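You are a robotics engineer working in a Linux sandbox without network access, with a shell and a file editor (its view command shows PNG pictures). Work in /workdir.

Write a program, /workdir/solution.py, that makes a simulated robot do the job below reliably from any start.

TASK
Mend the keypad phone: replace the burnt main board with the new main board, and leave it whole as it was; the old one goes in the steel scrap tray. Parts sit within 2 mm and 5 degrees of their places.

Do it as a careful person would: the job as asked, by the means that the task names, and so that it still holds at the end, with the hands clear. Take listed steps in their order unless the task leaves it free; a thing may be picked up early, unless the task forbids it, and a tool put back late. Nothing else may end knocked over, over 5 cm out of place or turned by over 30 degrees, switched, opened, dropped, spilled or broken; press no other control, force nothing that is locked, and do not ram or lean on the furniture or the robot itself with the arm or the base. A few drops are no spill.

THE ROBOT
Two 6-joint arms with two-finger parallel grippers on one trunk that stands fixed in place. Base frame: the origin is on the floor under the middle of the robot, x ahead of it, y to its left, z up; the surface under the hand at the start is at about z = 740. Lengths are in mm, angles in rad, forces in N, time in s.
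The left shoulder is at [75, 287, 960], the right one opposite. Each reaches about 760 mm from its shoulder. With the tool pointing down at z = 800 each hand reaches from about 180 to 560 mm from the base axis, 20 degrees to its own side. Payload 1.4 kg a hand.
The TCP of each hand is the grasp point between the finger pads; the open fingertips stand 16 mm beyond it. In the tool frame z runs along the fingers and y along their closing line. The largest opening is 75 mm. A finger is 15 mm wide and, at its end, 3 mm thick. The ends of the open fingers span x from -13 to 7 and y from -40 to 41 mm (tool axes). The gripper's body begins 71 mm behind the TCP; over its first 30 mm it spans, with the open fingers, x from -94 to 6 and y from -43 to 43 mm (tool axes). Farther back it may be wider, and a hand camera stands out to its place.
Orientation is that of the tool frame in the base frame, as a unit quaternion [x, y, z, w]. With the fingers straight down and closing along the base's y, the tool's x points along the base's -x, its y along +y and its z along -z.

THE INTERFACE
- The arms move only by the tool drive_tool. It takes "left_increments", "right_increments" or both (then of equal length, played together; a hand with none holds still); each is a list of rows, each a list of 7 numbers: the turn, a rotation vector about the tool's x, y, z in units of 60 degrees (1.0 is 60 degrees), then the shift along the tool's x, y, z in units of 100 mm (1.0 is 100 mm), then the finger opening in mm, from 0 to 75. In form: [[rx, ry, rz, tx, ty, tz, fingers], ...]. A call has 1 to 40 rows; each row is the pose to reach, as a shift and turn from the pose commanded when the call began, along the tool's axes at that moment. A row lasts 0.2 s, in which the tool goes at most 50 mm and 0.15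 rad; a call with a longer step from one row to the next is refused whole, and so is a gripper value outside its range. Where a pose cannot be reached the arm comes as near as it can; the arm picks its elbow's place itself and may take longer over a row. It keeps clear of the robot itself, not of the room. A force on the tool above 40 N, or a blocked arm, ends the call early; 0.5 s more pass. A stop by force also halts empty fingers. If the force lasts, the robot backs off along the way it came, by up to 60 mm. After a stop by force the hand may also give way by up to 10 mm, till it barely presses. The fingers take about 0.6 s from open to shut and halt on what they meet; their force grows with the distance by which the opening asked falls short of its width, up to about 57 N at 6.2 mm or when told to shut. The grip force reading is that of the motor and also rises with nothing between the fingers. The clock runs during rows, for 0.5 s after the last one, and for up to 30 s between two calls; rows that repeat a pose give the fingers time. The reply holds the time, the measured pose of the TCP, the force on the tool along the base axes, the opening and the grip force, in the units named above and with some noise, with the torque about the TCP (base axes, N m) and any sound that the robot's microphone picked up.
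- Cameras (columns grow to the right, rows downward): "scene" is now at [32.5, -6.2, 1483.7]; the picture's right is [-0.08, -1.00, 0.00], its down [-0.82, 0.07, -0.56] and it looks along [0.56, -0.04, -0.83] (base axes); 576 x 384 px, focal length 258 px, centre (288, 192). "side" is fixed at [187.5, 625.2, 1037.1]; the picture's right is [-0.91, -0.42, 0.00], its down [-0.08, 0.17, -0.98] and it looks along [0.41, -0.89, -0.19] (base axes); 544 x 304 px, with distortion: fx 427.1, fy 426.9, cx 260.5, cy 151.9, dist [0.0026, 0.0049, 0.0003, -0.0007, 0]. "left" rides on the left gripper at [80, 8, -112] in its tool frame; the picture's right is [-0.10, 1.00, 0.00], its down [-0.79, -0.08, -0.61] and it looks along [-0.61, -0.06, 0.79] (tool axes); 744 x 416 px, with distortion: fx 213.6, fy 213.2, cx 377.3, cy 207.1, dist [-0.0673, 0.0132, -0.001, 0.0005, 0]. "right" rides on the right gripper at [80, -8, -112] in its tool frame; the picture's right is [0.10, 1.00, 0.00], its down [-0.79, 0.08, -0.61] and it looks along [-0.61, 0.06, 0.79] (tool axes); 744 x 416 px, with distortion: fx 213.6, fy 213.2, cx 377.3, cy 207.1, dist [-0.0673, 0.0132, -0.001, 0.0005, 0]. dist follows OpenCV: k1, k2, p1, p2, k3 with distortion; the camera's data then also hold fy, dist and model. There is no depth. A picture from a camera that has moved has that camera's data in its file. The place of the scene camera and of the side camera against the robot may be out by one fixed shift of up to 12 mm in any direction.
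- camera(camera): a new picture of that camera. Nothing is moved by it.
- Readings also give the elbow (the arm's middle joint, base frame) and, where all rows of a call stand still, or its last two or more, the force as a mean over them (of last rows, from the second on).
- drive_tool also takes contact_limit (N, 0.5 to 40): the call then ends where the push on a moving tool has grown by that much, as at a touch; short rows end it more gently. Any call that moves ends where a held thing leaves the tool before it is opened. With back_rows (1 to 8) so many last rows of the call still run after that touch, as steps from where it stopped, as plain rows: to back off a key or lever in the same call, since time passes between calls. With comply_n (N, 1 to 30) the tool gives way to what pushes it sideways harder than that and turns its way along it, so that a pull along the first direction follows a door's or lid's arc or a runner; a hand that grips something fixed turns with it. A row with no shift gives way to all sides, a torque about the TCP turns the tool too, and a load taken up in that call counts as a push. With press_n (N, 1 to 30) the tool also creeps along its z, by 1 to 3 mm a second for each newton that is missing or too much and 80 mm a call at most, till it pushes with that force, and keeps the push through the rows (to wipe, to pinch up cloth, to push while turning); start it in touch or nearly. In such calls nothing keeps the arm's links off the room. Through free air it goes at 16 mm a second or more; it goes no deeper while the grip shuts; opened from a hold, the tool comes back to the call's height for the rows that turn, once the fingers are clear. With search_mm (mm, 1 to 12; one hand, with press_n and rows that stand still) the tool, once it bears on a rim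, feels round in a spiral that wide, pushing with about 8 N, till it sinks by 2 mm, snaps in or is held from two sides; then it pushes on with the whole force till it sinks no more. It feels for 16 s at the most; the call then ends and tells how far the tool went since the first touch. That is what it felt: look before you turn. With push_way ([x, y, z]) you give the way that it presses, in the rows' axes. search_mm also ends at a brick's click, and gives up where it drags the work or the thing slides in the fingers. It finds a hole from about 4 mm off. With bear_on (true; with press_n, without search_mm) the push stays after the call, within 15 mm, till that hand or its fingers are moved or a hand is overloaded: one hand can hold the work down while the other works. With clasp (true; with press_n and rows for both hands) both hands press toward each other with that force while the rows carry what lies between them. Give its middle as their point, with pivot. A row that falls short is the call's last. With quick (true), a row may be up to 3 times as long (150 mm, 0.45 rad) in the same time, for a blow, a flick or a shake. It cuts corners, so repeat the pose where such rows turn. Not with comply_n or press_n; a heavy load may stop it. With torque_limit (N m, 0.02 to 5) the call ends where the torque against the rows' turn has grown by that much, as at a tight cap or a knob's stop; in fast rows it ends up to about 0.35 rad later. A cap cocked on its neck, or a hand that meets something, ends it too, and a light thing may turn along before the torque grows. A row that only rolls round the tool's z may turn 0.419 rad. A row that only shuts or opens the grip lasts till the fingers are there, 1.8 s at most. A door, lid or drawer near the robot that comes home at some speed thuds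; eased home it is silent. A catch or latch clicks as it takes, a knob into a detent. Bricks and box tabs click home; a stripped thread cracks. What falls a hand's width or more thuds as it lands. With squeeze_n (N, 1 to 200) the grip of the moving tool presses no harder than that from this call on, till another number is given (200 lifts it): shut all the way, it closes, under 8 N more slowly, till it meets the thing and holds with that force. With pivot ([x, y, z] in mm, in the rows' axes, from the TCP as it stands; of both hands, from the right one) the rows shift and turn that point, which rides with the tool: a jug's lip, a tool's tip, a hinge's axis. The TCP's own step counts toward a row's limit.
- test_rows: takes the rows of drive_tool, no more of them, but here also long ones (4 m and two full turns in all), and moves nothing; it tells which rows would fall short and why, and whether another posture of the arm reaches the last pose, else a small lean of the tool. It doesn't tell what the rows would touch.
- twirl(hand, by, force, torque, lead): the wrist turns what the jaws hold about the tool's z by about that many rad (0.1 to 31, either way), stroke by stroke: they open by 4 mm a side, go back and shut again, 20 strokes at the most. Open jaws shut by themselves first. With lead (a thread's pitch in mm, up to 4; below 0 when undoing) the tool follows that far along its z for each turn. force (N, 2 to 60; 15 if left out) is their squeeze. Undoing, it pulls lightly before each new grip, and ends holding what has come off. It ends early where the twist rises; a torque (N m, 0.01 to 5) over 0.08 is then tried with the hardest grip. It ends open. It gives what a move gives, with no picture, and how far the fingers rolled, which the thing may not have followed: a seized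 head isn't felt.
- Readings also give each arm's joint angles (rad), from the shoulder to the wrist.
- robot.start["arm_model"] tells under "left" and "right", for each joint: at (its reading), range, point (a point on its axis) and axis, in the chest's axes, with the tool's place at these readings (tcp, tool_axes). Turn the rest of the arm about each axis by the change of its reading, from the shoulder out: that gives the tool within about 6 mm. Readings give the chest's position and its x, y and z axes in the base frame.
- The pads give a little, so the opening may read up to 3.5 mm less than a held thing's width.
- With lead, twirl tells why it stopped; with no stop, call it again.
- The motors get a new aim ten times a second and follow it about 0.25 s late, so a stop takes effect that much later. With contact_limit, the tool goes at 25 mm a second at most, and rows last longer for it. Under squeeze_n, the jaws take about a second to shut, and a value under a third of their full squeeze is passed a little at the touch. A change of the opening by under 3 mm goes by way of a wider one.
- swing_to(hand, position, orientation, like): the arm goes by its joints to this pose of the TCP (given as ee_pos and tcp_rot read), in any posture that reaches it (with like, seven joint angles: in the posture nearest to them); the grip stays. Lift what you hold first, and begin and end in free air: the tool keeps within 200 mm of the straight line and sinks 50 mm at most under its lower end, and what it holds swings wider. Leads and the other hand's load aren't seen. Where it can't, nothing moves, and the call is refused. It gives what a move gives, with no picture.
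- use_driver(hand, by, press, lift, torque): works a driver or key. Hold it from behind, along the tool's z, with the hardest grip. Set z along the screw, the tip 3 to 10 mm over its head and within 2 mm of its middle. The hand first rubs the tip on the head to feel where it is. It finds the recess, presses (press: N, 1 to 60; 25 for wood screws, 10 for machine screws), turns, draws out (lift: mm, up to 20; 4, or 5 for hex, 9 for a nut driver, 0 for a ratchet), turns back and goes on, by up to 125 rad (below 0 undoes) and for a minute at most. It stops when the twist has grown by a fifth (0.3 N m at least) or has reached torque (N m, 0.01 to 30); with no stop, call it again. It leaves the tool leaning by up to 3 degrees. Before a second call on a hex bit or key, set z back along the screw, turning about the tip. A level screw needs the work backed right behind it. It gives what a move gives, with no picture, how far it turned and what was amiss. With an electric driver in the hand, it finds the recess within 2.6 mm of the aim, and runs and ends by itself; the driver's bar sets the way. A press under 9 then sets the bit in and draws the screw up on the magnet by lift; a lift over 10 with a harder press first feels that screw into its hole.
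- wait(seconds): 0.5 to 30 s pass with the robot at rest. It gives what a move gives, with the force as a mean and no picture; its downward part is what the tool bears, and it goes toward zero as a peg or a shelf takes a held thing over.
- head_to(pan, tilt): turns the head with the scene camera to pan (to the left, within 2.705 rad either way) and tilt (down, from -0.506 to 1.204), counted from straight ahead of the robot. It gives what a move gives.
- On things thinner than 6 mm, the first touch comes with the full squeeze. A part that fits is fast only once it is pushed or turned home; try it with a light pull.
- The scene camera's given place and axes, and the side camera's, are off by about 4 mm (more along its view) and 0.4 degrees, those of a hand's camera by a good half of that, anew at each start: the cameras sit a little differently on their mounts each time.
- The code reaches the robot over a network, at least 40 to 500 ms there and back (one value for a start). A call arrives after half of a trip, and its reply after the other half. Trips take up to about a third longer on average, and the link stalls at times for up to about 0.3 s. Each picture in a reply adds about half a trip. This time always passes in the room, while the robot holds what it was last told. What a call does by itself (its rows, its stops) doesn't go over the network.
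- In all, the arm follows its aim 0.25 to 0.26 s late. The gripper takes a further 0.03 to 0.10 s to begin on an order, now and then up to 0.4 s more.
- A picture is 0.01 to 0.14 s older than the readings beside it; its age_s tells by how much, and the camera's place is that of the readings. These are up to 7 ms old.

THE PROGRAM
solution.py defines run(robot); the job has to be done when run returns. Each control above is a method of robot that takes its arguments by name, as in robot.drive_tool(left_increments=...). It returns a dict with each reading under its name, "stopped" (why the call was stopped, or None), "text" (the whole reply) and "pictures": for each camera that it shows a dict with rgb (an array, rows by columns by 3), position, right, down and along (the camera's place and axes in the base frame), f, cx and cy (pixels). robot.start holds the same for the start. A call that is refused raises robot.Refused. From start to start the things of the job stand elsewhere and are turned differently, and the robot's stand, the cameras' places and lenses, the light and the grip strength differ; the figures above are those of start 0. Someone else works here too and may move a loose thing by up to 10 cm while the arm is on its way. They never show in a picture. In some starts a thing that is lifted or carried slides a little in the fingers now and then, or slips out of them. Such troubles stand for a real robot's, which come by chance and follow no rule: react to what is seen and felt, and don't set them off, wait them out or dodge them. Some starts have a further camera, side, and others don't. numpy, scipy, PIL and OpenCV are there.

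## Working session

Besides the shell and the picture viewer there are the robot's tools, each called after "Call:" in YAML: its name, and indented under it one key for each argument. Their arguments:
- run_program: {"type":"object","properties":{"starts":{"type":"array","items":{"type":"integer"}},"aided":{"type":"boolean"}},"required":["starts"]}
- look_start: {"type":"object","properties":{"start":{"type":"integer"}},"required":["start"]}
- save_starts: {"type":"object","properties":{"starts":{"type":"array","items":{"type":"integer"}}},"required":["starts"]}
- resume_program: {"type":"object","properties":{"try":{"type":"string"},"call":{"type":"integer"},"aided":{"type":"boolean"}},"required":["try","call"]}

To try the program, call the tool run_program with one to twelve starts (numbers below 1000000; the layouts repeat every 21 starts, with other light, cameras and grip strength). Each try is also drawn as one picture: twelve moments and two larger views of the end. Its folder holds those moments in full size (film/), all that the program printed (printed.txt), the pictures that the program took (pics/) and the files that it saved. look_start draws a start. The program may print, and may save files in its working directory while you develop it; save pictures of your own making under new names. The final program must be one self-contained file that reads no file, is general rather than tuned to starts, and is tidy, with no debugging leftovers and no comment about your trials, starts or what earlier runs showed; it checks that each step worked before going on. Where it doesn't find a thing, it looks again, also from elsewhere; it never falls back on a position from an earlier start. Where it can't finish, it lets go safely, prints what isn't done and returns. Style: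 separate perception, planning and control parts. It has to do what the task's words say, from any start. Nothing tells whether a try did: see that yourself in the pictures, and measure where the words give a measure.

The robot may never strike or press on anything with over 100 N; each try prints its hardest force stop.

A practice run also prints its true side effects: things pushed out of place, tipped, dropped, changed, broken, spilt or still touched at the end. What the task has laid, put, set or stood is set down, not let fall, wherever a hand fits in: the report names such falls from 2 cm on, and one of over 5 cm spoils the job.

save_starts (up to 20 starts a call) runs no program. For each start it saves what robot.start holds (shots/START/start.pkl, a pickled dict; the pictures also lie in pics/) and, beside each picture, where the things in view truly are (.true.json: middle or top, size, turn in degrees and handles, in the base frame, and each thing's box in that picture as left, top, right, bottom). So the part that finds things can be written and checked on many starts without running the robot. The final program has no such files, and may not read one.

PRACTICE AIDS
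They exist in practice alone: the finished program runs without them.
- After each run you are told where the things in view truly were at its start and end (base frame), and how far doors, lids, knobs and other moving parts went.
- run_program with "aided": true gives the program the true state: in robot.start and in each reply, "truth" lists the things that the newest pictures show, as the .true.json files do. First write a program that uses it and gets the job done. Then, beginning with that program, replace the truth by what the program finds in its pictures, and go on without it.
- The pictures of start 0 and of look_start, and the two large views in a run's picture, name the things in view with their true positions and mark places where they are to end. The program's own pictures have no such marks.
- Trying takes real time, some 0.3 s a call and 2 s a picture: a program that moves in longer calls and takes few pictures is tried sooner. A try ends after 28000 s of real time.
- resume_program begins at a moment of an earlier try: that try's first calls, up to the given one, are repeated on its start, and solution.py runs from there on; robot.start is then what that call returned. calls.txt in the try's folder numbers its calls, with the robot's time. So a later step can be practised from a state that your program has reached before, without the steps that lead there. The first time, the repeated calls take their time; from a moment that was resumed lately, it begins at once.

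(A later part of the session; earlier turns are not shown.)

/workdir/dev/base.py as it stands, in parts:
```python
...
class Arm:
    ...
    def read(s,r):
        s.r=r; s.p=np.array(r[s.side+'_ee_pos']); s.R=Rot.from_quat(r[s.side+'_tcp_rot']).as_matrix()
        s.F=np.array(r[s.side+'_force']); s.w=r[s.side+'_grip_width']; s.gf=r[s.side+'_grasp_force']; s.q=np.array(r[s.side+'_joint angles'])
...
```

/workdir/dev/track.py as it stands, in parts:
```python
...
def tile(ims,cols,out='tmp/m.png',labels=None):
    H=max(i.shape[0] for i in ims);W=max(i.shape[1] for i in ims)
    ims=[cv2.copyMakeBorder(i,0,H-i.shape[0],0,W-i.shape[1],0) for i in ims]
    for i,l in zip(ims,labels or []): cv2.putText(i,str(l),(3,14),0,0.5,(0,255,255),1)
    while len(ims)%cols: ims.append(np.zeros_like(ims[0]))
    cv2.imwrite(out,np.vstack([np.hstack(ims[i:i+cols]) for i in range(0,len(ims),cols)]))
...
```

```bash
cd /workdir; cat dev/base.py dev/kin.py dev/vis.py dev/track.py
```

```text
import numpy as np, cv2, pickle, time
from scipy.spatial.transform import Rotation as Rot
np.set_printoptions(precision=2,suppress=True,linewidth=200)
DOWN = np.array([[-1.,0,0],[0,1,0],[0,0,-1]])
def rz(a): return Rot.from_euler('z',a,degrees=True).as_matrix()
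def ry(a): return Rot.from_euler('y',a,degrees=True).as_matrix()
def rx(a): return Rot.from_euler('x',a,degrees=True).as_matrix()
def rv(R): return np.degrees(Rot.from_matrix(R).as_rotvec())
def ori(yaw,lean): return rz(yaw)@DOWN@ry(-lean)
LOG=[]
class Arm:
    def __init__(s, robot, side):
        s.robot=robot; s.side=side; s.read(robot.start)
        s.cp=s.p.copy(); s.cR=s.R.copy(); s.g=75.
    def read(s,r):
        s.r=r; s.p=np.array(r[s.side+'_ee_pos']); s.R=Rot.from_quat(r[s.side+'_tcp_rot']).as_matrix()
        s.F=np.array(r[s.side+'_force']); s.w=r[s.side+'_grip_width']; s.gf=r[s.side+'_grasp_force']; s.q=np.array(r[s.side+'_joint angles'])
    def rows(s,p,R,g,step=30,ang=0.1,hold=0):
        d=s.cR.T@(np.array(p,float)-s.cp); rv=Rot.from_matrix(s.cR.T@R).as_rotvec()
        n=max(1,int(np.ceil(max(np.linalg.norm(d)/step,np.linalg.norm(rv)/ang))))
        n=min(n,40-hold)
        rows=[[*(rv*k/n/(np.pi/3)),*(d*k/n/100),g] for k in range(1,n+1)]
        return [[float(x) for x in r] for r in rows+[rows[-1]]*hold]
    def go(s,p=None,R=None,g=None,step=30,ang=0.1,hold=0,tag='',free=True,**kw):
        p=s.cp if p is None else np.array(p,float); R=s.cR if R is None else R; g=s.g if g is None else g
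        r=s.robot.drive_tool(**{s.side+'_increments':s.rows(p,R,g,step,ang,hold)},**kw)
        s.read(r); s.g=g; s.cp=p.copy(); s.cR=R.copy()
        print(tag,s.side[0],'t',r['clock'],'cmd',np.round(p,1),'err',np.round(s.p-p,1),'rot',np.round(rv(s.R@R.T),1),'F',s.F,'w',s.w,s.gf,'q',s.q,r['stopped'] or '')
        extra=[l for l in r['text'].split('\n') if not l.startswith(('left','right','clock','chest','head'))]
        if extra: print('   >>',extra)
        if r['stopped'] or (free and np.linalg.norm(s.p-p)>12): s.cp=s.p.copy(); s.cR=s.R.copy()
        return r
def snap(robot,cam,tag,arm=None):
    r=robot.camera(camera=cam)
    LOG.append((tag,cam,r, None if arm is None else arm.r))
    pickle.dump(LOG,open('log.pkl','wb'))
    return r
class Kin:
    """Forward and inverse kinematics from the arm model that the robot reports."""
    def __init__(s, start, side):
        m=start['arm_model'][side]; idx=[0,1,3,4,5,6]
        s.idx=idx
        s.at=np.array(m['at'])[idx]; s.rng=np.array(m['range'])[idx]
        c=np.array([0,0,960.])
        s.pt=np.array(m['point'])[idx]+c; s.ax=np.array(m['axis'])[idx]; s.ax/=np.linalg.norm(s.ax,axis=1)[:,None]
        s.tcp=np.array(m['tcp'])+c; s.R0=Rot.from_matrix(np.array(m['tool_axes']).T).as_matrix()
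    def fk(s,q,jac=False):
        R=np.eye(3); t=np.zeros(3); A=[];P=[]
        for i in range(6):
            A.append(R@s.ax[i]); P.append(R@s.pt[i]+t)
            Ri=cv2.Rodrigues(s.ax[i]*(q[i]-s.at[i]))[0]
            t=t+R@(s.pt[i]-Ri@s.pt[i]); R=R@Ri
        p=R@s.tcp+t
        if not jac: return p,R@s.R0
        A=np.array(A);P=np.array(P)
        return p,R@s.R0,np.vstack([np.cross(A,p-P).T,A.T])
    def ik(s,p,R,q=None):
        q=np.array([0.3,0.8,1.2,1.0,1.57,0.]) if q is None else np.array(q,float)
        W=np.array([1,1,1,200,200,200.])
        for it in range(60):
            pp,RR,J=s.fk(q,True)
            e=np.r_[p-pp,cv2.Rodrigues(R@RR.T)[0].ravel()]*W
            if np.linalg.norm(e)<0.02: return q,True
            J=J*W[:,None]
            d=np.linalg.solve(J.T@J+4*np.eye(6),J.T@e)
            q=q+d*min(1,0.4/np.abs(d).max())
        return q,False
    def margin(s,p,R,q=None):
        q,ok=s.ik(np.array(p,float),R,q)
        return (min((q-s.rng[:,0]).min(),(s.rng[:,1]-q).min()) if ok else -1),q
def T(R=np.eye(3),p=(0,0,0)):
    M=np.eye(4); M[:3,:3]=R; M[:3,3]=p; return M
def inv(M): return T(M[:3,:3].T,-M[:3,:3].T@M[:3,3])
def ap(M,X): return np.asarray(X,float)@M[:3,:3].T+M[:3,3]
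def twist(v): return T(cv2.Rodrigues(np.radians(np.asarray(v[3:],float)))[0],v[:3])
def untwist(M): return np.r_[M[:3,3],rv(M[:3,:3])]
class Pic:
    def __init__(s,d):
        s.rgb=d['rgb']; s.img=d['rgb'].astype(np.float32)
        s.T=T(Rot.from_matrix(np.array([d['right'],d['down'],d['along']]).T).as_matrix(),d['position'])
        s.f=np.array([d['f'],d.get('fy',d['f'])]); s.c=np.array([d['cx'],d['cy']])+PIXOFF; s.k=np.array(d.get('dist',np.zeros(5)),float)
    def proj(s,X):
        z=np.maximum(X[...,2],1.); x=X[...,0]/z; y=X[...,1]/z; r=np.minimum(x*x+y*y,6.); k=s.k
        g=1+r*(k[0]+r*(k[1]+r*k[4]))
        return np.stack([x*g+2*k[2]*x*y+k[3]*(r+2*x*x),y*g+k[2]*(r+2*y*y)+2*k[3]*x*y],-1)*s.f+s.c
    def ray(s,uv):
        K=np.array([[s.f[0],0,s.c[0]],[0,s.f[1],s.c[1]],[0,0,1]])
        n=cv2.undistortPointsIter(np.asarray(uv,float).reshape(-1,1,2),K,s.k,None,None,(3,40,1e-9)).reshape(-1,2)
        return np.c_[n,np.ones(len(n))]
    def sample(s,uv,img=None):
        uv=uv.astype(np.float32)
        return cv2.remap(s.img if img is None else img,uv[...,0],uv[...,1],cv2.INTER_LINEAR,borderMode=cv2.BORDER_REPLICATE)
PIXOFF=-0.5
def rrect(a,b,r,step=2.,c=(0,0)):
    """points and outward normals round a rounded rectangle a x b"""
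    P=[];N=[]
    for k in range(4):
        n=np.array([np.cos(k*np.pi/2),np.sin(k*np.pi/2)]); t=np.array([-n[1],n[0]])
        h,w=(a/2,b/2) if k%2==0 else (b/2,a/2)
        m=int(round(2*(w-r)/step)) if not isinstance(step,tuple) else step[k%2]
        for u in (np.arange(m)+.5)/max(m,1)*2-1: P.append(n*h+t*u*(w-r)); N.append(n)
        m=int(round(r*np.pi/2/step)) if not isinstance(step,tuple) else step[2]
        for u in (np.arange(m)+.5)/max(m,1)*np.pi/2:
            d=n*np.cos(u)+t*np.sin(u); P.append(n*(h-r)+t*(w-r)+d*r); N.append(d)
    return np.array(P)+c,np.array(N)
def ortho(pic,M,z,xr,yr,ppm=6,gamma=1,grid=10):
    """M: object->camera. picture x = object x, picture y = -object y"""
    xs=np.arange(xr[0],xr[1],1/ppm); ys=np.arange(yr[1],yr[0],-1/ppm)
    X=np.stack([*np.meshgrid(xs,ys),np.full((len(ys),len(xs)),z)],-1)
    uv=pic.proj(ap(M,X)).astype(np.float32)
    im=cv2.remap(pic.rgb,uv[...,0],uv[...,1],cv2.INTER_CUBIC)
    im=(255*(im/255.)**gamma).astype(np.uint8)[...,::-1].copy()
    if grid:
        for x in range(int(np.ceil(xr[0]/grid))*grid,int(xr[1]),grid):
            u=int(round((x-xr[0])*ppm)); cv2.putText(im,str(x),(u-8,10),0,0.35,(0,255,255),1)
            for y in range(int(np.ceil(yr[0]/grid))*grid,int(yr[1]),grid):
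                v=int(round((yr[1]-y)*ppm)); cv2.circle(im,(u,v),1,(0,255,0),-1)
        for y in range(int(np.ceil(yr[0]/grid))*grid,int(yr[1]),grid):
            cv2.putText(im,str(y),(0,int((yr[1]-y)*ppm)+4),0,0.35,(0,255,255),1)
    return im
def finger_mask(pic,side):
    return None
LIGHT=(1/3,1/3,1/3); DARK=(-1/3,-1/3,-1/3); ANY=(0,0,0); RED=(1,-.5,-.5); BLUE=(-1,0,1)
class Edges:
    """Points on an object's edges: place, tangent, the way across (inside to outside), a direction that must face the camera, inside colour."""
    def __init__(s,X=None,D=None,O=None,F=None,W=None):
        X=np.zeros((0,3)) if X is None else np.asarray(X,float)
        s.a=np.stack([np.broadcast_to(np.zeros(3) if v is None else np.asarray(v,float),X.shape) for v in (X,D,O,F,W)],1)
    @staticmethod
    def of(a):
        e=Edges(); e.a=a; return e
    def __add__(s,o): return Edges.of(np.concatenate([s.a,o.a]))
    def __getitem__(s,k): return Edges.of(s.a[k])
    def __len__(s): return len(s.a)
    def moved(s,M):
        a=s.a.copy(); a[:,:4]=a[:,:4]@M[:3,:3].T; a[:,0]+=M[:3,3]; return Edges.of(a)
    def mirrored(s,ax):
        a=s.a.copy(); a[:,:4,ax]*=-1; return s+Edges.of(a)
    X=property(lambda s:s.a[:,0]); D=property(lambda s:s.a[:,1]); O=property(lambda s:s.a[:,2]); F=property(lambda s:s.a[:,3]); W=property(lambda s:s.a[:,4])
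UP=np.array([0,0,1.])
def line(a,b,n,out,face,col):
    a=np.array(a,float); b=np.array(b,float); u=(np.arange(n)+.5)/n
    return Edges(a+u[:,None]*(b-a),(b-a)/np.linalg.norm(b-a),out,face,col)
def loop(PN,z,col,kind='flat'):
    P,N=PN; X=np.c_[P,np.full(len(P),z)]; N=np.c_[N,np.zeros(len(P))]; D=np.cross(UP,N)
    F={'flat':UP,'back':-N,'front':N}[kind]
    return Edges(X,D,N,F,col)
def prism(PN,z0,z1,col): return loop(PN,z1,col,'back')+loop(PN,z0,col,'front')
def circle(c,r,n): 
    a=(np.arange(n)+.5)/n*2*np.pi; N=np.c_[np.cos(a),np.sin(a)]; return np.array(c)+r*N,N
def hidden(X,eye,boxes):
    """which points lie behind one of the boxes (pose, lo, hi), all in one frame"""
    out=np.zeros(len(X),bool)
    for M,lo,hi in boxes:
        Mi=inv(M); x=ap(Mi,X); d=ap(Mi,eye)-x; d=np.where(np.abs(d)<1e-9,1e-9,d)
        t0=(np.array(lo)-x)/d; t1=(np.array(hi)-x)/d
        near=np.minimum(t0,t1).max(1); far=np.maximum(t0,t1).min(1)
        out|=(near<far)&(far>0)&(near<1)
    return out
def visible(pic,E,M,boxes=(),margin=3):
    eye=inv(M)[:3,3]; v=eye-E.X; v/=np.linalg.norm(v,axis=1)[:,None]
    Xc=ap(M,E.X); uv=pic.proj(Xc); h,w=pic.rgb.shape[:2]
    ok=((v*E.F).sum(1)>=0)&(Xc[:,2]>20)&(np.hypot(Xc[:,0],Xc[:,1])<2.3*Xc[:,2])&(uv[:,0]>margin)&(uv[:,1]>margin)&(uv[:,0]<w-1-margin)&(uv[:,1]<h-1-margin)
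    ok&=~hidden(E.X,eye,boxes)
    if getattr(pic,'mask',None) is not None:
        k=np.clip(np.rint(uv).astype(int),0,[w-1,h-1]); ok&=pic.mask[k[:,1],k[:,0]]==0
    return ok
def measure(pic,E,M,reach,K=4):
    """image place and normal of each edge point, and the offsets and strengths of the best steps along that normal"""
    uv=pic.proj(ap(M,E.X)); t=pic.proj(ap(M,E.X+0.2*E.D))-uv; ln=np.linalg.norm(t,axis=1); t/=ln[:,None]+1e-9
    n=np.c_[t[:,1],-t[:,0]]; n*=np.where(((pic.proj(ap(M,E.X+0.2*E.O))-uv)*n).sum(1)<0,-1,1)[:,None]
    s=np.arange(-reach-1.5,reach+1.51,0.5)
    base=uv[:,None]+s[None,:,None]*n[:,None]
    prof=sum(pic.sample(base+k*t[:,None],pic.smooth) for k in(-1,0,1))/3
    d=prof[:,:-4]+prof[:,1:-3]-prof[:,3:-1]-prof[:,4:]; d*=0.5
    lum=prof[:,2:-2].mean(2); s=s[2:-2]
    signed=(d*E.W[:,None]).sum(2); free=~E.W.any(1)
    g=np.where(free[:,None],np.sqrt((d*d).mean(2)),signed)
    a,b,c=g[:,:-2],g[:,1:-1],g[:,2:]
    peak=(b>a)&(b>=c)&(b>0)
    pos=s[1:-1]+0.25*(a-c)/np.minimum(a-2*b+c,-1e-6)
    con=b/(lum[:,1:-1]+40); st=np.where(peak,con**2/(con**2+0.06**2),0)
    st=st*np.sqrt(np.maximum(b,0)/(b.max(1,keepdims=True).clip(1e-6)))
    k=np.argsort(-st,1)[:,:K]
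    pos=np.where(peak,pos,0)
    return uv,n,np.take_along_axis(pos,k,1),np.take_along_axis(st,k,1),np.minimum(ln/0.2,1.5)
def jacobian(pic,E,M,uv,n):
    return np.stack([((pic.proj(ap(M@twist(np.eye(6)[k]*0.01),E.X))-uv)*n).sum(1)/0.01 for k in range(6)],1)
class Fit: pass
def fit(pic,model,M0,prior,boxes=(),starts=40,reach=None,M=None):
    """pose of the model in the camera, near M0; prior = standard deviations (mm, degrees) in the model's frame"""
    prior=np.asarray(prior,float); M=M0.copy() if M is None else M; rng=np.random.default_rng(0)
    for stage in range(3):
        E=model[visible(pic,model,M,boxes)]
        f=Fit(); f.M=M; f.score=0; f.n=len(E); f.sd=prior; f.rms=9
        if len(E)<12: return f
        if stage==0 and reach is None:
            uv,n,*_=measure(pic,E,M,1); reach=np.clip(2.5*np.median(np.linalg.norm(jacobian(pic,E,M,uv,n)*prior,axis=1)),3,30)
        r=round(reach) if stage==0 else 3
        uv,n,pos,st,wt=measure(pic,E,M,r,6 if stage==0 else 3); J=jacobian(pic,E,M,uv,n)
        v0=untwist(inv(M0)@M)
        V=np.zeros((1,6))
        if stage==0: V=np.r_[V,rng.normal(size=(starts,6))*prior*0.8-v0]
        for sg in (np.geomspace(max(r/4,1.2),0.6,12) if stage==0 else (0.8,0.6,0.5,0.5)):
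            e=pos[None]-(V@J.T)[:,:,None]; p=st*np.exp(-0.5*(e/sg)**2); tot=p.sum(2)
            w=wt*tot/(tot+0.15); tgt=(p*pos).sum(2)/(tot+1e-9)
            w2=w/(4*sg*sg)
            H=np.einsum('sn,ni,nj->sij',w2,J,J,optimize=True)+np.diag(prior**-2)
            V=np.linalg.solve(H,((w2*tgt)@J-v0/prior**2)[...,None])[...,0]
        sc=(wt*p.max(2)).sum(1)-1.0*(((V+v0)/prior)**2).sum(1)
        k=np.argmax(sc); M=M@twist(V[k])
    f.M=M; f.score=(wt*np.minimum(p[k].max(1)*1.5,1)).sum()/wt.sum(); f.H=H[k]; f.sd=np.sqrt(np.diag(np.linalg.inv(H[k])))
    f.rms=np.sqrt((w[k]*(tgt[k]-J@V[k])**2).sum()/w[k].sum().clip(1e-6)); f.E=E; f.w=w[k]/wt
    return f
def prep(pic):
    pic.smooth=cv2.GaussianBlur(pic.img,(0,0),0.5); return pic
def draw(pic,items,box=None,sc=4,gamma=0.6,rot=True):
    """items: (edges, M, colour or weights)"""
    if box is None:
        uv=np.concatenate([pic.proj(ap(M,E.X)) for E,M,_ in items if len(E)]); h,w=pic.rgb.shape[:2]
        lo=np.maximum(uv.min(0)-10,0).astype(int); hi=np.minimum(uv.max(0)+10,[w,h]).astype(int); box=(*lo,*hi)
    im=(255*(pic.rgb[box[1]:box[3],box[0]:box[2],::-1]/255.)**gamma).astype(np.uint8)
    im=cv2.resize(im,None,fx=sc,fy=sc,interpolation=cv2.INTER_CUBIC)
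    for E,M,c in items:
        if not len(E): continue
        uv=(pic.proj(ap(M,E.X))-box[:2]+0.5)*sc-0.5
        for i,u in enumerate(uv):
            col=c if isinstance(c,tuple) else ((0,255,0) if c[i]>0.5 else (0,0,255))
            cv2.circle(im,(int(round(u[0])),int(round(u[1]))),1,col,-1)
    return im[::-1,::-1].copy() if rot else im
def tile(ims,cols,out='tmp/m.png',labels=None):
    H=max(i.shape[0] for i in ims);W=max(i.shape[1] for i in ims)
    ims=[cv2.copyMakeBorder(i,0,H-i.shape[0],0,W-i.shape[1],0) for i in ims]
    for i,l in zip(ims,labels or []): cv2.putText(i,str(l),(3,14),0,0.5,(0,255,255),1)
    while len(ims)%cols: ims.append(np.zeros_like(ims[0]))
    cv2.imwrite(out,np.vstack([np.hstack(ims[i:i+cols]) for i in range(0,len(ims),cols)]))
def pose_of(r,side): return T(Rot.from_quat(r[side+'_tcp_rot']).as_matrix(),r[side+'_ee_pos'])
def mount(side):
    st=pickle.load(open('/workdir/shots/0/start.pkl','rb')); return inv(pose_of(st,side))@Pic(st['pictures'][side]).T
MOUNT={s:mount(s) for s in('left','right')}
def gripper_mask(pic,C,w):
    m=np.zeros(pic.rgb.shape[:2],np.uint8); Ci=inv(C)
    def fill(P): cv2.fillConvexPoly(m,cv2.convexHull(np.rint(pic.proj(ap(Ci,P))).astype(np.int32)),1)
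    for sg in(-1,1):
        fill(np.array([(5.1,0.2,15.6),(-7.1,0,13.8),(-49,1,-34),(8,0,-65),(6,2.9,15.1),(6.2,7.6,-12.4),(6.5,19.4,-41.4),(8,22,-70),(-50,20,-55)])*[1,sg,1]+[0,sg*w/2,0])
    fill([(x,y,z) for x in(8,-90) for y in(-46,46) for z in(-62,-100)]+[(-15,0,-175)])
    return cv2.dilate(m,np.ones((9,9),np.uint8))
def handpic(entry,w=None):
    tag,cam,r,ar=entry; pic=prep(Pic(r['pictures'][cam])); pic.side=cam; pic.tool=pic.T@inv(MOUNT[cam])
    pic.w=ar[cam+'_grip_width']; pic.q=np.array(ar[cam+'_joint angles']); pic.mask=gripper_mask(pic,MOUNT[cam],pic.w); return pic
```

```bash
cd /workdir; cat dev/models.py dev/hand.py; cat dev/mk.sh dev/all.py dev/off.py
```

```text
PAR=dict(pl=170,pw=83,pr=6,ph=6,sx=77.6,sy=36,sr=2.9,sz=6.2,wx=70.3,wy=33.5,wz=27,wi=64.5,ex=56,maty=-47.5,cr=9.3,ctop=38.5,cbot=28.2,gx0=-52.3,gx1=-35.1,gp=5,gw=2.2,cl=128,cw=59.7,bly=23,matz=0,gz=39)
def jig(p):
    g=type('P',(),p)
    E=loop(rrect(g.pl,g.pw,g.pr,(16,28,3)),g.ph,ANY)
    S=loop(circle((g.sx,g.sy),g.sr,8),g.sz,ANY)
    q=line((g.wx,0,g.ph),(g.wx,g.wy,g.ph),12,(0,0,-1),(1,0,0),DARK)
    q+=line((g.wx,g.wy,g.ph+1),(g.wx,g.wy,g.wz-1),8,(0,1,0),(0,-1,0),DARK)
    q+=line((g.wx,g.wy,g.ph+1),(g.wx,g.wy,g.wz-1),8,(1,0,0),(-1,0,0),DARK)[:0]
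    q+=line((g.ex,g.wy,g.ph),(g.wx,g.wy,g.ph),5,(0,0,-1),(0,1,0),DARK)
    q+=line((g.ex,g.wy,g.wz),(g.wx,g.wy,g.wz),5,(0,1,0),(0,-1,0),DARK)
    q+=line((g.wx,0,g.wz),(g.wx,g.wy,g.wz),10,(1,0,0),(-1,0,0),DARK)
    q+=line((g.wx,0,g.wz),(g.wx,g.wy,g.wz),8,(1,0,0),(1,0,0),ANY)
    E+=(S+q).mirrored(0).mirrored(1)
    E+=line((-130,g.maty,g.matz),(130,g.maty,g.matz),40,(0,-1,0),UP,DARK)
    return E
def jig_boxes(p):
    g=type('P',(),p); I=np.eye(4); m=0.8
    return [(I,(g.wi,-g.wy+m,g.ph+m),(g.wx-m,g.wy-m,g.wz-m)),(I,(-g.wx+m,-g.wy+m,g.ph+m),(-g.wi,g.wy-m,g.wz-m)),(I,(-g.wi,-g.bly,g.ph+m),(g.wi,g.bly,24)),
            (I,(g.ex,-g.wy+m,g.ph+m),(g.wx-m,g.wy-m,g.wz-m)),(I,(-g.wx+m,-g.wy+m,g.ph+m),(-g.ex,g.wy-m,g.wz-m)),(I,(-63,-30,24),(63,30,28)),(I,(-g.pl/2+2,-g.pw/2+m,0.5),(g.pl/2-2,g.pw/2-m,g.ph-m))]
def cover(p):
    g=type('P',(),p); o=rrect(g.cl,g.cw,g.cr,(16,30,5))
    E=prism(o,g.cbot,g.ctop,RED)
    for k in range(6): E+=loop(rrect(g.gx1-g.gx0,g.gw,g.gw/2-.01,(0,3,1),((g.gx0+g.gx1)/2,(k-2.5)*g.gp)),g.gz,DARK)
    return E
def cover_boxes(M=np.eye(4)): return [(M,(-63,-22,29),(63,22,38)),(M,(-56,-29.3,29),(56,29.3,38))]
PAR.update(pl=170,pw=83.6,pr=6.3,ph=5.1,sx=77.6,sy=36.1,sr=2.9,sz=4.9,wx=70.4,wy=33.5,wz=26.5,maty=-47.2,matz=-1.5,cr=9.1,ctop=38.4,cbot=28,gx0=-52.4,gx1=-35.1,cw=59.7)
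def fingers(w):
    A,B,C,D,E,F=(5.1,0.4,15.6),(-7.1,0.1,13.8),(-48.6,2.0,-34.1),(6.0,2.9,15.1),(6.2,7.6,-12.4),(6.5,19.4,-41.4)
    e=line(A,B,5,(0,-1,0),None,DARK)+line(B,C,16,(0,-1,0),None,DARK)[:13]+line(D,E,12,(0,1,0),None,DARK)+line(E,F,16,(0,1,0),None,DARK)
    e+=line(A,D,3,(0.6,0,0.8),None,DARK)
    return e.moved(T(p=(0,w/2,0))).mirrored(1)
def calib(pic):
    m=pic.mask; pic.mask=None; f=fit(pic,fingers(pic.w),inv(MOUNT[pic.side]),[2,1.2,2.5,.15,.15,.15]); pic.mask=m; return f
def box(x0,x1,y0,y1,n,r=0.3): return rrect(x1-x0,y1-y0,r,n,((x0+x1)/2,(y0+y1)/2))
def poly(V,n):
    V=np.array(V,float); P=[];N=[]
    for a,b in zip(V,np.roll(V,-1,0)):
        d=(b-a)/np.linalg.norm(b-a)
        for u in (np.arange(n)+.5)/n: P.append(a+(0.1+0.8*u)*(b-a)); N.append((d[1],-d[0]))
    return np.array(P),np.array(N)
BO=dict(l=114,w=50,r=3,z0=28,z1=29,sx0=-52,sx1=-35,sw=12.5,sz=37,rr=7,rx=-43.5,ax0=-24,ax1=-12,ay0=5.5,ay1=18,az=30,bx0=-26,bx1=-10,by0=-20,by1=-4.5,bz=30,cx0=-4.5,cx1=21,cy=15,cz=30.5,dx0=50,dx1=55,dy=4,dz=30.5)
def board(p,col=ANY):
    g=type('P',(),p); E=prism(rrect(g.l,g.w,g.r,(14,26,2)),g.z0,g.z1,col)
    s=box(g.sx0,g.sx1,-g.sw,g.sw,(8,6,0)); E+=loop(s,g.sz,ANY)+loop(s,g.z1,ANY,'front')
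    E+=loop(circle((g.rx,0),g.rr-.8,16),g.sz,DARK)+loop(circle((g.rx,0),g.rr+.8,16),g.sz,LIGHT)
    E+=loop(box(g.ax0,g.ax1,g.ay0,g.ay1,(5,5,0)),g.az,LIGHT)+loop(box(g.bx0,g.bx1,g.by0,g.by1,(6,6,0)),g.bz,LIGHT)
    E+=loop(box(g.cx0,g.cx1,-g.cy,g.cy,(10,9,0)),g.cz,LIGHT)+loop(box(g.dx0,g.dx1,-g.dy,g.dy,(4,3,0)),g.dz,LIGHT)
    return E
def board_boxes(M=np.eye(4)): return [(M,(-51.5,-12,29.5),(-35.5,12,36.6))]
BA=dict(x0=-14.5,x1=38.5,w=17,z0=32.3,z1=37.7,tx0=22.5,tx1=35.5,ty=7,lx0=-10,lx1=14.5,ly0=-14,ly1=-7.5)
def battery(p,free=False):
    g=type('P',(),p); o=box(g.x0,g.x1,-g.w,g.w,(12,16,0))
    E=prism(o,g.z0,g.z1,BLUE) if free else loop(o,g.z1,BLUE,'back')
    return E+loop(poly([(g.tx0,-g.ty),(g.tx1,0),(g.tx0,g.ty)],6),g.z1,(1,0,0))+loop(box(g.lx0,g.lx1,g.ly0,g.ly1,(3,9,0)),g.z1,(1,0,0))
FR=dict(l=124,w=56,r=8,z0=28,z1=33,lx0=-11,lx1=35,ly=14,lz=32,wx0=-53.3,wx1=-33.7,wy=13.5,wz=32)
def frame_label(p):
    g=type('P',(),p); return loop(box(g.lx0,g.lx1,-g.ly,g.ly,(12,16,0)),g.lz,LIGHT)
def frame_outline(p,col=ANY):
    g=type('P',(),p); return prism(rrect(g.l,g.w,g.r,(14,28,5)),g.z0,g.z1,col)
def frame_window(p,col=ANY):
    g=type('P',(),p); return loop(box(g.wx0,g.wx1,-g.wy,g.wy,(10,8,0)),g.wz,col)
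def frame(p,col=ANY): return frame_label(p)+frame_outline(p,col)+frame_window(p)
def frame_boxes(M=np.eye(4)):
    return [(M,(-17.5,-19.5,32.5),(-14.5,19.5,36.5))]+[(M,(s*58.5-1.2,-19,33.2),(s*58.5+1.2,19,37.3)) for s in(-1,1)]+[(M,(s*48-7,t*25-1.2,33.2),(s*48+7,t*25+1.2,37.3)) for s in(-1,1) for t in(-1,1)]
def slab(z0,z1,M=np.eye(4),l=61,w=27.5): return [(M,(-l,-w+6,z0),(l,w-6,z1)),(M,(-l+6,-w,z0),(l-6,w,z1))]
def speaker(p):
    g=type('P',(),p); s=box(g.sx0,g.sx1,-g.sw,g.sw,(8,6,0))
    return loop(s,g.sz,DARK,'back')+loop(circle((g.rx,0),g.rr-.8,16),g.sz,DARK)+loop(circle((g.rx,0),g.rr+.8,16),g.sz,LIGHT)
PAR.update({'pl': 169.21, 'pw': 83.29, 'pr': 6.23, 'ph': 5.27, 'sx': 77.42, 'sy': 35.46, 'sr': 3.1, 'sz': 5.48, 'wx': 70.28, 'wy': 33.42, 'wz': 26.86, 'wi': 64.5, 'ex': 56.0, 'maty': -46.91, 'cr': 9.12, 'ctop': 38.78, 'cbot': 27.7, 'gx0': -52.51, 'gx1': -35.17, 'gp': 4.97, 'gw': 2.19, 'cl': 127.53, 'cw': 59.18, 'bly': 23.0, 'matz': -1.5, 'gz': 39.0})
BA.update({'x0': -13.99, 'x1': 37.94, 'w': 16.73, 'z0': 32.39, 'z1': 37.58, 'tx0': 22.1, 'tx1': 35.75, 'ty': 7.21, 'lx0': -9.33, 'lx1': 14.7, 'ly0': -13.74, 'ly1': -7.2})
BO.update({'l': 114.0, 'w': 49.49, 'r': 4.47, 'z0': 27.99, 'z1': 29.34, 'sx0': -52.94, 'sx1': -35.29, 'sw': 13.27, 'sz': 36.7, 'rr': 6.69, 'rx': -44.02, 'ax0': -24.14, 'ax1': -12.08, 'ay0': 5.83, 'ay1': 17.95, 'az': 30.29, 'bx0': -26.25, 'bx1': -10.18, 'by0': -19.55, 'by1': -4.51, 'bz': 30.47, 'cx0': -5.28, 'cx1': 21.04, 'cy': 15.07, 'cz': 30.82, 'dx0': 49.79, 'dx1': 55.63, 'dy': 4.06, 'dz': 30.63})
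FR.update({'l': 124.02, 'w': 56.05, 'r': 7.5, 'z0': 28.38, 'z1': 33.35, 'lx0': -11.06, 'lx1': 34.82, 'ly': 13.99, 'lz': 32.24, 'wx0': -53.92, 'wx1': -33.9, 'wy': 13.92, 'wz': 32.41})
JB=[b for b in jig_boxes(PAR) if b[2][2]!=28]+slab(24,27.5,l=63,w=29.5)
DEAD=np.array([4,13,15,10,8,5])*1e-3*[1,1,-1,1,1,1]
def between(A,B,u):
    return T(cv2.Rodrigues(cv2.Rodrigues(B[:3,:3]@A[:3,:3].T)[0]*u)[0]@A[:3,:3],A[:3,3]+u*(B[:3,3]-A[:3,3]))
def up(M,dz): return T(p=(0,0,dz))@M
def shift(M,d): return T(p=d)@M
def pk(x): return np.array2string(np.asarray(x,float),precision=1,floatmode='fixed',separator=' ')
class Hand:
    def __init__(s,robot,side,model):
        s.robot=robot; s.side=side; s.kin=Kin(model,side); s.take(robot.start); s.cmd=s.read.copy(); s.g=75. if s.w>73 else max(s.w-10,0)
        s.dp=np.zeros(3); s.dR=np.eye(3); s.C=MOUNT[side]; s.verbose=True
    def take(s,r):
        s.r=r; s.read=pose_of(r,s.side); s.F=np.array(r[s.side+'_force']); s.w=r[s.side+'_grip_width']; s.gf=r[s.side+'_grasp_force']; s.q=np.array(r[s.side+'_joint angles'])[s.kin.idx]
    def true(s,M=None):
        M=s.read if M is None else M
        return T(s.dR@M[:3,:3],M[:3,3]+s.dp)
    def asread(s,W): return T(s.dR.T@W[:3,:3],W[:3,3]-s.dp)
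    def learn(s,pic,W): s.dp=W[:3,3]-pic.tool[:3,3]; s.dR=W[:3,:3]@pic.tool[:3,:3].T
    def play(s,poses,g=None,tag='',**kw):
        g=s.g if g is None else g
        for i in range(0,len(poses),40):
            part=poses[i:i+40]; ci=inv(s.cmd)
            rows=[[*map(float,rv((ci@P)[:3,:3])/60),*map(float,(ci@P)[:3,3]/100),float(g)] for P in part]
            r=s.robot.drive_tool(**{s.side+'_increments':rows},**kw); s.take(r); s.cmd=part[-1].copy(); s.g=g
            extra=[l for l in r['text'].split('\n') if not l.startswith(('left','right','clock','chest','head'))]
            if s.verbose or extra: print(tag,s.side[0],'t',r['clock'],'at',pk(s.true()[:3,3]),'lag',pk(s.read[:3,3]-s.cmd[:3,3]),'F',pk(s.F),'w',s.w,s.gf,r['stopped'] or '',extra or '')
            if r['stopped'] or 'short' in r['text']: s.cmd=s.read.copy(); break
        return r
    def line(s,*goals,step=30,ang=0.1):
        P=[];A=s.cmd
        for W in goals:
            B=s.asread(W); n=max(1,int(np.ceil(max(np.linalg.norm(B[:3,3]-A[:3,3])/step,np.linalg.norm(np.radians(rv(B[:3,:3]@A[:3,:3].T)))/ang))))
            P+=[between(A,B,k/n) for k in range(1,n+1)]; A=B
        return P
    def go(s,*goals,g=None,step=30,ang=0.1,hold=0,tag='',**kw):
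        P=s.line(*goals,step=step,ang=ang) if goals else [s.cmd]
        return s.play(P+[P[-1]]*hold,g,tag,**kw)
    def dither(s,M,k=2.5,n=16):
        q=s.kin.ik(M[:3,3],M[:3,:3],s.q)[0]; P=[]
        for i,a in enumerate(np.linspace(1,0,n)):
            p,R=s.kin.fk(q+DEAD*k*a*(-1)**i); P.append(T(R,p))
        return P[:-1]+[M]
    def settle(s,W,k=2.5,n=16,g=None,step=30,tag=''):
        P=s.line(W,step=step); return s.play(P+s.dither(P[-1],k,n),g,tag)
    def look(s,tag=''):
        r=s.robot.camera(camera=s.side); e=(tag,s.side,r,s.r); LOG.append(e); pickle.dump(LOG,open('log.pkl','wb'))
        pic=handpic(e); s.read=pic.tool; pic.truth=r.get('truth'); return pic
    def calibrate(s,pic):
        f=calib(pic); s.C=inv(f.M); print('mount',untwist(inv(MOUNT[s.side])@s.C),'%.2f'%f.score)
    def find(s,pic,model,P,prior,boxes=(),tag='',starts=60):
        f=fit(pic,model,inv(s.true(pic.tool)@s.C)@P,prior,boxes,starts=starts); return f
    def fix(s,pic,model,P,prior,boxes=(),tag='',starts=60):
        f=s.find(pic,model,P,prior,boxes,starts=starts); W=P@inv(f.M)@inv(s.C); old=s.true(pic.tool); s.learn(pic,W)
        if s.verbose: print('  fix',tag,'%.2f'%f.score,'n',f.n,'jump',pk(W[:3,3]-old[:3,3]),pk(rv(W[:3,:3]@old[:3,:3].T)),'sd',pk(f.sd*10))
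        return f
def err(W,G): return np.r_[W[:3,3]-G[:3,3],rv(W[:3,:3]@G[:3,:3].T)]
TIP=np.array([6,0,15.3])
def grasp(P,yaw,lean,tip):
    R=ori(yaw,lean); return P@T(R,np.array(tip,float)-R@TIP)
def save(**k): pickle.dump(k,open('state.pkl','wb'))
def servo(H,G,model,P,boxes,tol=(1.2,1.2,1.2),n=5,g=None,tag=''):
    for k in range(n):
        H.settle(G,g=g); f=H.fix(H.look(tag),model,P,[2,2,2,1,1,1],boxes); e=err(H.true(),G); print('  err',pk(e))
        if (abs(e[:3])<tol).all(): break
    return f
def restore(robot,run,start):
    st=pickle.load(open(f'/workdir/shots/{start}/start.pkl','rb')); S=pickle.load(open(f'/workdir/runs/{run}/state.pkl','rb'))
    L=Hand(robot,'left',st); R=Hand(robot,'right',st)
    for k,H in (('L',L),('R',R)):
        if k in S: H.dp,H.dR,H.C,H.cmd,H.g=S[k]
    return L,R,S
def keep(L,R=None,**k):
    L.go(tag='KEEP'); save(**{n:(H.dp,H.dR,H.C,H.cmd,H.g) for n,H in (('L',L),('R',R)) if H},**k)
def tour(H,P,views,tag,fix=None):
    for yaw,lean,p in views:
        W=grasp(P,yaw,lean,p); m,q=H.kin.margin(W[:3,3],W[:3,:3])
        if m<0.05 or q[2]<0.6: print('skip',yaw,lean); continue
        H.go(W,hold=3); pic=H.look(tag)
        if fix: H.fix(pic,*fix)
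def truth(pic,*names):
    for t in pic.truth or []:
        if any(n in t['name'] for n in names): print('   T',t['name'],t['centre'],t['yaw'],t['tilt'],t['foot_top_z'])
class Held:
    def __init__(s,H,J,model,own,solid,fixed,boxes,G):
        s.H=H; s.J=J; s.model=model; s.own=own; s.solid=solid; s.fixed=fixed; s.boxes=boxes; s.M=inv(G@H.C)
    def see(s,tag='',prior=(1,1,1,1,1,1)):
        H=s.H; pic=H.look(tag); f=fit(pic,s.model,s.M,prior,s.own); s.M=f.M
        Q=inv(s.J)@H.true(pic.tool)@H.C@s.M; v=H.verbose; H.verbose=False
        g=H.fix(pic,s.fixed,s.J,[2,2,2,1,1,1],s.boxes+[(Q@M,a,b) for M,a,b in s.solid]); H.verbose=v
        s.Q=inv(g.M)@f.M; s.pic=pic; s.e=untwist(T(p=(0,0,-30))@s.Q@T(p=(0,0,30)))
        print('   see',tag,'%.2f %.2f'%(f.score,g.score),pk(s.e)); return s.e
    def tool(s,off):
        return s.J@T(p=(0,0,30))@twist(off)@T(p=(0,0,-30))@inv(s.M)@inv(s.H.C)
KQ=np.array([80,80,80,10,10,10.])
def qof(H,M): return H.kin.ik(M[:3,3],M[:3,:3],H.q)[0]
def at(H,q):
    p,R=H.kin.fk(q); return T(R,p)
def push(H,q,point,F):
    p,R,J=H.kin.fk(q,True); F=np.array(F,float)
    return (J[:3].T@F+J[3:].T@np.cross(ap(T(R,p),point)-p,F))/1000/KQ
def arc(H,M,dz):
    """read pose from which the shoulder alone lowers the tool by dz onto M"""
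    q=qof(H,M); J=H.kin.fk(q,True)[2]; q[1]+=dz/(J[2,1]+np.cross(J[3:,1],M[:3,:3]@TIP)[2]); return at(H,q)
#!/bin/sh
cd /workdir/dev; cat base.py kin.py vis.py track.py models.py hand.py "$@" > ../solution.py
for _f in ('base','kin','vis','track','models','hand','plot','ba','ba2','off'): exec(open(f'/workdir/dev/{_f}.py').read())
def views(run,tags,J,bias=None,model=None,boxes=None,side=None,show=False):
    """fit the jig in the logged pictures; returns [pic, M] with M = jig in camera"""
    l=[e for e in pickle.load(open(f'/workdir/runs/{run}/log.pkl','rb')) if e[0] in tags and (side is None or e[1]==side)]; V=[]
    model=jig(PAR) if model is None else model; boxes=jig_boxes(PAR)+[(np.eye(4),(-62,-28,28),(62,28,34))] if boxes is None else boxes
    dp,dR=(np.zeros(3),np.eye(3)) if bias is None else (np.array(bias[:3],float),twist([0,0,0,*bias[3:]])[:3,:3])
    for e in l:
        p=handpic(e); C=MOUNT[p.side]; f=fit(p,model,inv(T(dR@p.tool[:3,:3],p.tool[:3,3]+dp)@C)@J,[5,5,5,1.5,1.5,1.5],boxes,starts=200)
        W=J@inv(f.M)@inv(C); dp=W[:3,3]-p.tool[:3,3]; dR=W[:3,:3]@p.tool[:3,:3].T
        if show: print(e[0],'%.2f'%f.score,dp,rv(dR),'eye',inv(f.M)[:3,3].round())
        V.append([p,f.M])
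    return V
```

View /workdir/start0/pics/000_scene.png

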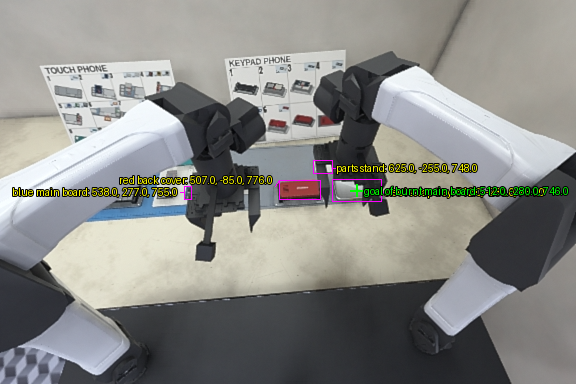

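```bash
cd /workdir; ls runs; ls runs/014_start5 runs/014_start5/pics; cat dev/e6.py dev/e7.py dev/e8.py dev/e4.py; cat dev/ba2.py; cat tmp/u7.py
```

```text
002_start0
003_start0
004_start1
005_start1
006_start1
007_start1
008_start1
009_start5
010_start5
011_start1
012_start5
013_start5
014_start5
015_start5
016_start5
017_start5
018_start5
runs/014_start5:
calls.txt
film
film.png
log.pkl
pics
printed.txt
solution.py
state.pkl

runs/014_start5/pics:
163_left.json
163_left.png
165_left.json
165_left.png
167_left.json
167_left.png
170_left.json
170_left.png
175_left.json
175_left.png
177_left.json
177_left.png
179_left.json
179_left.png
def run(robot):
    L,R,S=restore(robot,'013_start5',5); J=T(rz(-90),[507,115,742])
    M=jig(PAR)+board(BO,BLUE); B=JB+board_boxes()
    L.go(grasp(J,90,25,[-44,-2,55]),g=34,hold=2); L.fix(L.look('board'),M,J,[3,3,3,1,1,1],B)
    L.verbose=False
    servo(L,grasp(J,90,25,[-44,-2,42]),M,J,B,(2,2,3),tag='board')
    G=grasp(J,90,25,[-44,-2,31.5]); servo(L,G,M,J,B,(1.5,1,1.2),tag='board')
    L.verbose=True
    L.go(g=10,hold=2); L.fix(L.look('gripboard'),M,J,[2,2,2,1,1,1],B)
    for k in range(1,5): L.go(up(G,5*k),step=3)
    truth(L.look('heldboard'),'burnt')
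    L.go(up(G,40),shift(up(G,40),[-60,0,0]),hold=2); truth(L.look('shell'),'burnt')
    L.go(up(G,40),hold=2);  truth(L.look('shell'),'burnt')
    keep(L)
def run(robot):
    L,R,S=restore(robot,'014_start5',5); J=T(rz(-90),[507,115,742]); L.verbose=False
    h=Held(L,J,board(BO),board_boxes(),[(np.eye(4),(-58,-26,27.5),(58,26,30))]+board_boxes(),jig(PAR),JB,grasp(np.eye(4),90,25,[-44,-2,31.5]))
    h.see('h'); rng=np.random.default_rng(0); e1=np.eye(6)[1]
    for trial in range(14):
        off=np.r_[rng.uniform(-1,1,2),0,0,0,0]; print('TRIAL',trial)
        L.settle(L.true(arc(L,L.asread(h.tool(off)),6))); h.see('hover')
        q=qof(L,L.read); qc=qof(L,L.cmd); Jc=L.kin.fk(q,True)[2]; dq=h.e[2]/-Jc[2,1]
        print('   predict',pk(untwist(T(p=(0,0,-30))@inv(J)@L.true(at(L,q+e1*dq))@L.C@h.M@T(p=(0,0,30)))))
        end=qc+e1*(q[1]-qc[1]+dq+0.016)
        L.play([at(L,qc+(end-qc)*u) for u in np.linspace(0,1,9)[1:]]+[at(L,end)]); h.see('down')
        f=push(L,q,TIP,[0,0,-3]); end2=qc+e1*(q[1]-qc[1]+dq)+f
        L.play([at(L,end+(end2-end)*u) for u in (.3,.6,1)]+L.dither(at(L,end2),1.8,12)); h.see('dith'); print('      F',L.F)
        L.go(up(L.true(),12),step=5)
def run(robot):
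    L,R,S=restore(robot,'013_start5',5); L.verbose=False; K=L.kin; D=[]
    for yaw,lean,p in ((90,25,[430,-30,740]),(0,15,[420,110,740])):
        G=grasp(T(rz(-90),p),yaw,lean,[0,0,0]); L.go(up(L.true(),40),up(G,80),g=2); L.go(up(G,10)); L.go(up(G,-5),step=4)
        for off in ([0,0,-20],[0,0,-40],[-15,0,-40],[-30,0,-40],[-30,15,-40],[-30,-15,-40],[-15,0,-30],[-8,0,-15],[-4,0,-8]):
            L.go(shift(G,off),step=4); L.play(L.dither(L.cmd,2,12)+[L.cmd]*4); M=L.cmd; L.play([M]*8)
            qc=K.ik(M[:3,3],M[:3,:3],L.q)[0]; qr=K.ik(L.read[:3,3],L.read[:3,:3],L.q)[0]; J=K.fk(qr,True)[2]
            tau=J[:3].T@L.F/1000+J[3:].T@np.array(L.r['left_torque'])
            print(off,pk(L.true()[:3,3]-G[:3,3]),'F',pk(L.F),'M',L.r['left_torque'],'lag',((qr-qc)*1e3).round(),'tau',tau.round(2)); D.append((qc,qr,L.F,L.r['left_torque']))
        L.go(up(G,20))
    pickle.dump(D,open('id.pkl','wb'))
def run(robot):
    L,R,S=restore(robot,'010_start5',5); J=T(rz(-90),[507,115,742])
    M=jig(PAR); B=jig_boxes(PAR)+[(np.eye(4),(-62,-28,28),(62,28,34))]
    L.verbose=False
    servo(L,grasp(J,0,15,[15,0,43]),M,J,B,(1.5,3,3),g=46,tag='open')
    G=grasp(J,0,15,[15,0,33.5]); servo(L,G,M,J,B,(1,2,1.2),tag='open')
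    L.verbose=True
    L.go(g=25,hold=2); L.fix(L.look('gripbat'),M,J,[2,2,2,1,1,1],B)
    for k in range(1,5): L.go(up(G,5*k),step=3)
    L.look('heldbat')
    Pb=T(rz(-90),[390,60,740-32.5]); G=grasp(Pb,0,15,[15,0,33.5])
    L.go(up(L.true(),25),up(G,70),up(G,15),hold=2); L.look('heldbat'); L.go(up(G,-8),step=4); L.look('putbat'); L.go(g=50,hold=1); L.go(up(G,70)); truth(L.look('bat'),'blue phone')
    tour(L,Pb,[(0,15,[15,0,55]),(45,30,[15,0,55]),(90,40,[15,0,55])],'bat')
    L.go(up(L.true(),50),grasp(J,0,15,[0,0,80]),g=70)
    tour(L,J,[(0,15,[0,0,60]),(45,10,[0,0,44]),(90,20,[0,10,44]),(90,45,[0,0,46]),(0,15,[0,0,55])],'frame',(M,J,[3,3,3,1,1,1],B))
    L.verbose=False
    servo(L,grasp(J,0,15,[2,0,43]),M,J,B,(1.5,3,3),g=68,tag='frame')
    G=grasp(J,0,15,[2,0,30.5]); servo(L,G,M,J,B,(1,2,0.7),tag='frame',n=8)
    L.verbose=True
    L.go(g=45,hold=2); L.fix(L.look('gripframe'),M,J,[2,2,2,1,1,1],B)
    for k in range(1,7): L.go(up(G,5*k),step=3)
    truth(L.look('heldframe'),'middle','burnt')
    keep(L)
def ba2(V,P,keys,kinds,rounds=(2,1.5,1,1,.7)):
    """V: [pic,M,kind]; P: dict of dicts; keys: [(group,name)]; kinds: name -> (build(P), boxes)"""
    def withx(x): 
        Q={g:dict(d) for g,d in P.items()}
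        for (g,k),v in zip(keys,x): Q[g][k]+=v
        return Q
    nk=len(keys); tot=np.zeros(nk); used={v[2] for v in V}
    for reach in rounds:
      E0={k:kinds[k][0](P) for k in used}; dE={k:[] for k in used}
      for i in range(nk):
        Q=withx(np.eye(nk)[i]*0.01)
        for k in used: dE[k].append((kinds[k][0](Q).X-E0[k].X)/0.01)
      dE={k:np.array(v) for k,v in dE.items()}; A=[]
      for pic,M,k in V:
        ok=visible(pic,E0[k],M,kinds[k][1]); E=E0[k][ok]; uv,n,pos,st,wt=measure(pic,E,M,3)
        sc=st*np.exp(-0.5*(pos/reach)**2); j=sc.argmax(1); i=np.arange(len(j)); Jp=jacobian(pic,E,M,uv,n)
        A.append((np.einsum('kni,ni->nk',dE[k][:,ok],Jp[:,:3]),Jp,pos[i,j],wt*st[i,j]*(sc[i,j]>0.1)))
      x=np.zeros(nk+6*len(V))
      for it in range(6):
        H=np.diag(np.r_[np.full(nk,0.02),np.full(6*len(V),0.003)]); b=np.r_[-tot*0.02,np.zeros(6*len(V))]; R=[]
        for v,(Jk,Jp,t,w) in enumerate(A):
            idx=np.r_[np.arange(nk),nk+6*v+np.arange(6)]; Jv=np.c_[Jk,Jp]; r=t-Jv@x[idx]; w=w/(1+(r/(0.35*reach))**2); R.append(r[w>0.1])
            H[np.ix_(idx,idx)]+=Jv.T@(Jv*w[:,None]); b[idx]+=Jv.T@(w*t)
        x=np.linalg.solve(H,b)
      P=withx(x[:nk]); tot+=x[:nk]
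      for v,d in zip(V,x[nk:].reshape(-1,6)): v[1]=v[1]@twist(d)
    print('median',np.median(abs(np.concatenate(R))).round(3))
    for g in P: print(g,{k:round(float(v),2) for k,v in P[g].items() if (g,k) in keys})
    return P
exec(open('dev/all.py').read())
JB=jig_boxes(PAR)
kinds=dict(closed=(lambda P:jig(P['J'])+cover(P['J']),JB+cover_boxes()),
 open=(lambda P:jig(P['J'])+battery(P['BA'])+speaker(P['BO']),JB+slab(28,31.5)+frame_boxes()+board_boxes()),
 frame=(lambda P:jig(P['J'])+frame_label(P['FR'])+speaker(P['BO']),JB+slab(28,31.5)+frame_boxes()+board_boxes()),
 board=(lambda P:jig(P['J'])+board(P['BO'],BLUE),[b for b in JB if b[2][2]!=28]+slab(24,27.5,l=63,w=29.5)+board_boxes()),
 tframe=(lambda P:frame(P['FR'],DARK),frame_boxes()),
 bat=(lambda P:battery(P['BA'],True),[]),
 new=(lambda P:board(P['BO'],DARK),board_boxes()))
J5=T(rz(-90),[507,115,742]); J1=T(rz(-90),[507,15,742]); b5=[0,-3,0,1.2,-2.3,-1.6]; b1=[-1,12,-7,.9,5,1.4]
P=dict(J=PAR,BA=BA,BO=BO,FR=FR); V=[]
def add(run,tags,kind,J,b,side=None,thr=0.6):
    for pic,M in views(run,tags,J,b,kinds[kind][0](P),kinds[kind][1],side):
        f=fit(pic,kinds[kind][0](P),M,[1,1,1,.5,.5,.5],kinds[kind][1]); print(kind,'%.2f'%f.score,end=' ')
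        if f.score>thr: V.append([pic,f.M,kind])
    print()
add('004_start1',['c'],'closed',J1,b1); add('010_start5',['closed'],'closed',J5,b5)
add('010_start5',['open'],'open',J5,b5); add('006_start1',['c'],'open',J1,None,'right')
add('012_start5',['frame','gripframe'],'frame',J5,b5); add('013_start5',['board'],'board',J5,b5)
add('013_start5',['tframe'],'tframe',T(rz(-90),[303,149,712]),[3,0,0,1.2,-2.3,-1.6]); add('012_start5',['bat'],'bat',T(rz(-90),[393,59,708]),[3,0,0,1.2,-2.3,-1.6])
add('004_start1',['n'],'new',T(rz(-113),[485,201,726]),[-2,8,-5,1.5,4.5,1.8])
pickle.dump(V,open('tmp/V_all.pkl','wb'))
keys=[('J',k) for k in 'pl pw pr ph sx sy sr sz wx wy wz maty cr ctop cbot gx0 gx1 gp gw cw cl'.split()]+[('BA',k) for k in BA]+[('BO',k) for k in BO if k not in('l',)]+[('FR',k) for k in FR]
P=ba2(V,P,keys,kinds); pickle.dump((P,V),open('tmp/ba3.pkl','wb'))
```

```bash
cd /workdir; cat > tmp/a1.py <<'E'
exec(open('dev/all.py').read())
l=pickle.load(open('runs/014_start5/log.pkl','rb'))
print([e[0] for e in l])
ims=[cv2.resize(e[2]['pictures']['left']['rgb'][::-1,::-1,::-1][40:340,160:560],None,fx=2,fy=2,interpolation=cv2.INTER_CUBIC) for e in (l[0],l[3],l[-2],l[-1])]
tile(ims,2)
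E
python3 tmp/a1.py
```

```text
['board', 'board', 'board', 'gripboard', 'heldboard', 'shell', 'shell']
```

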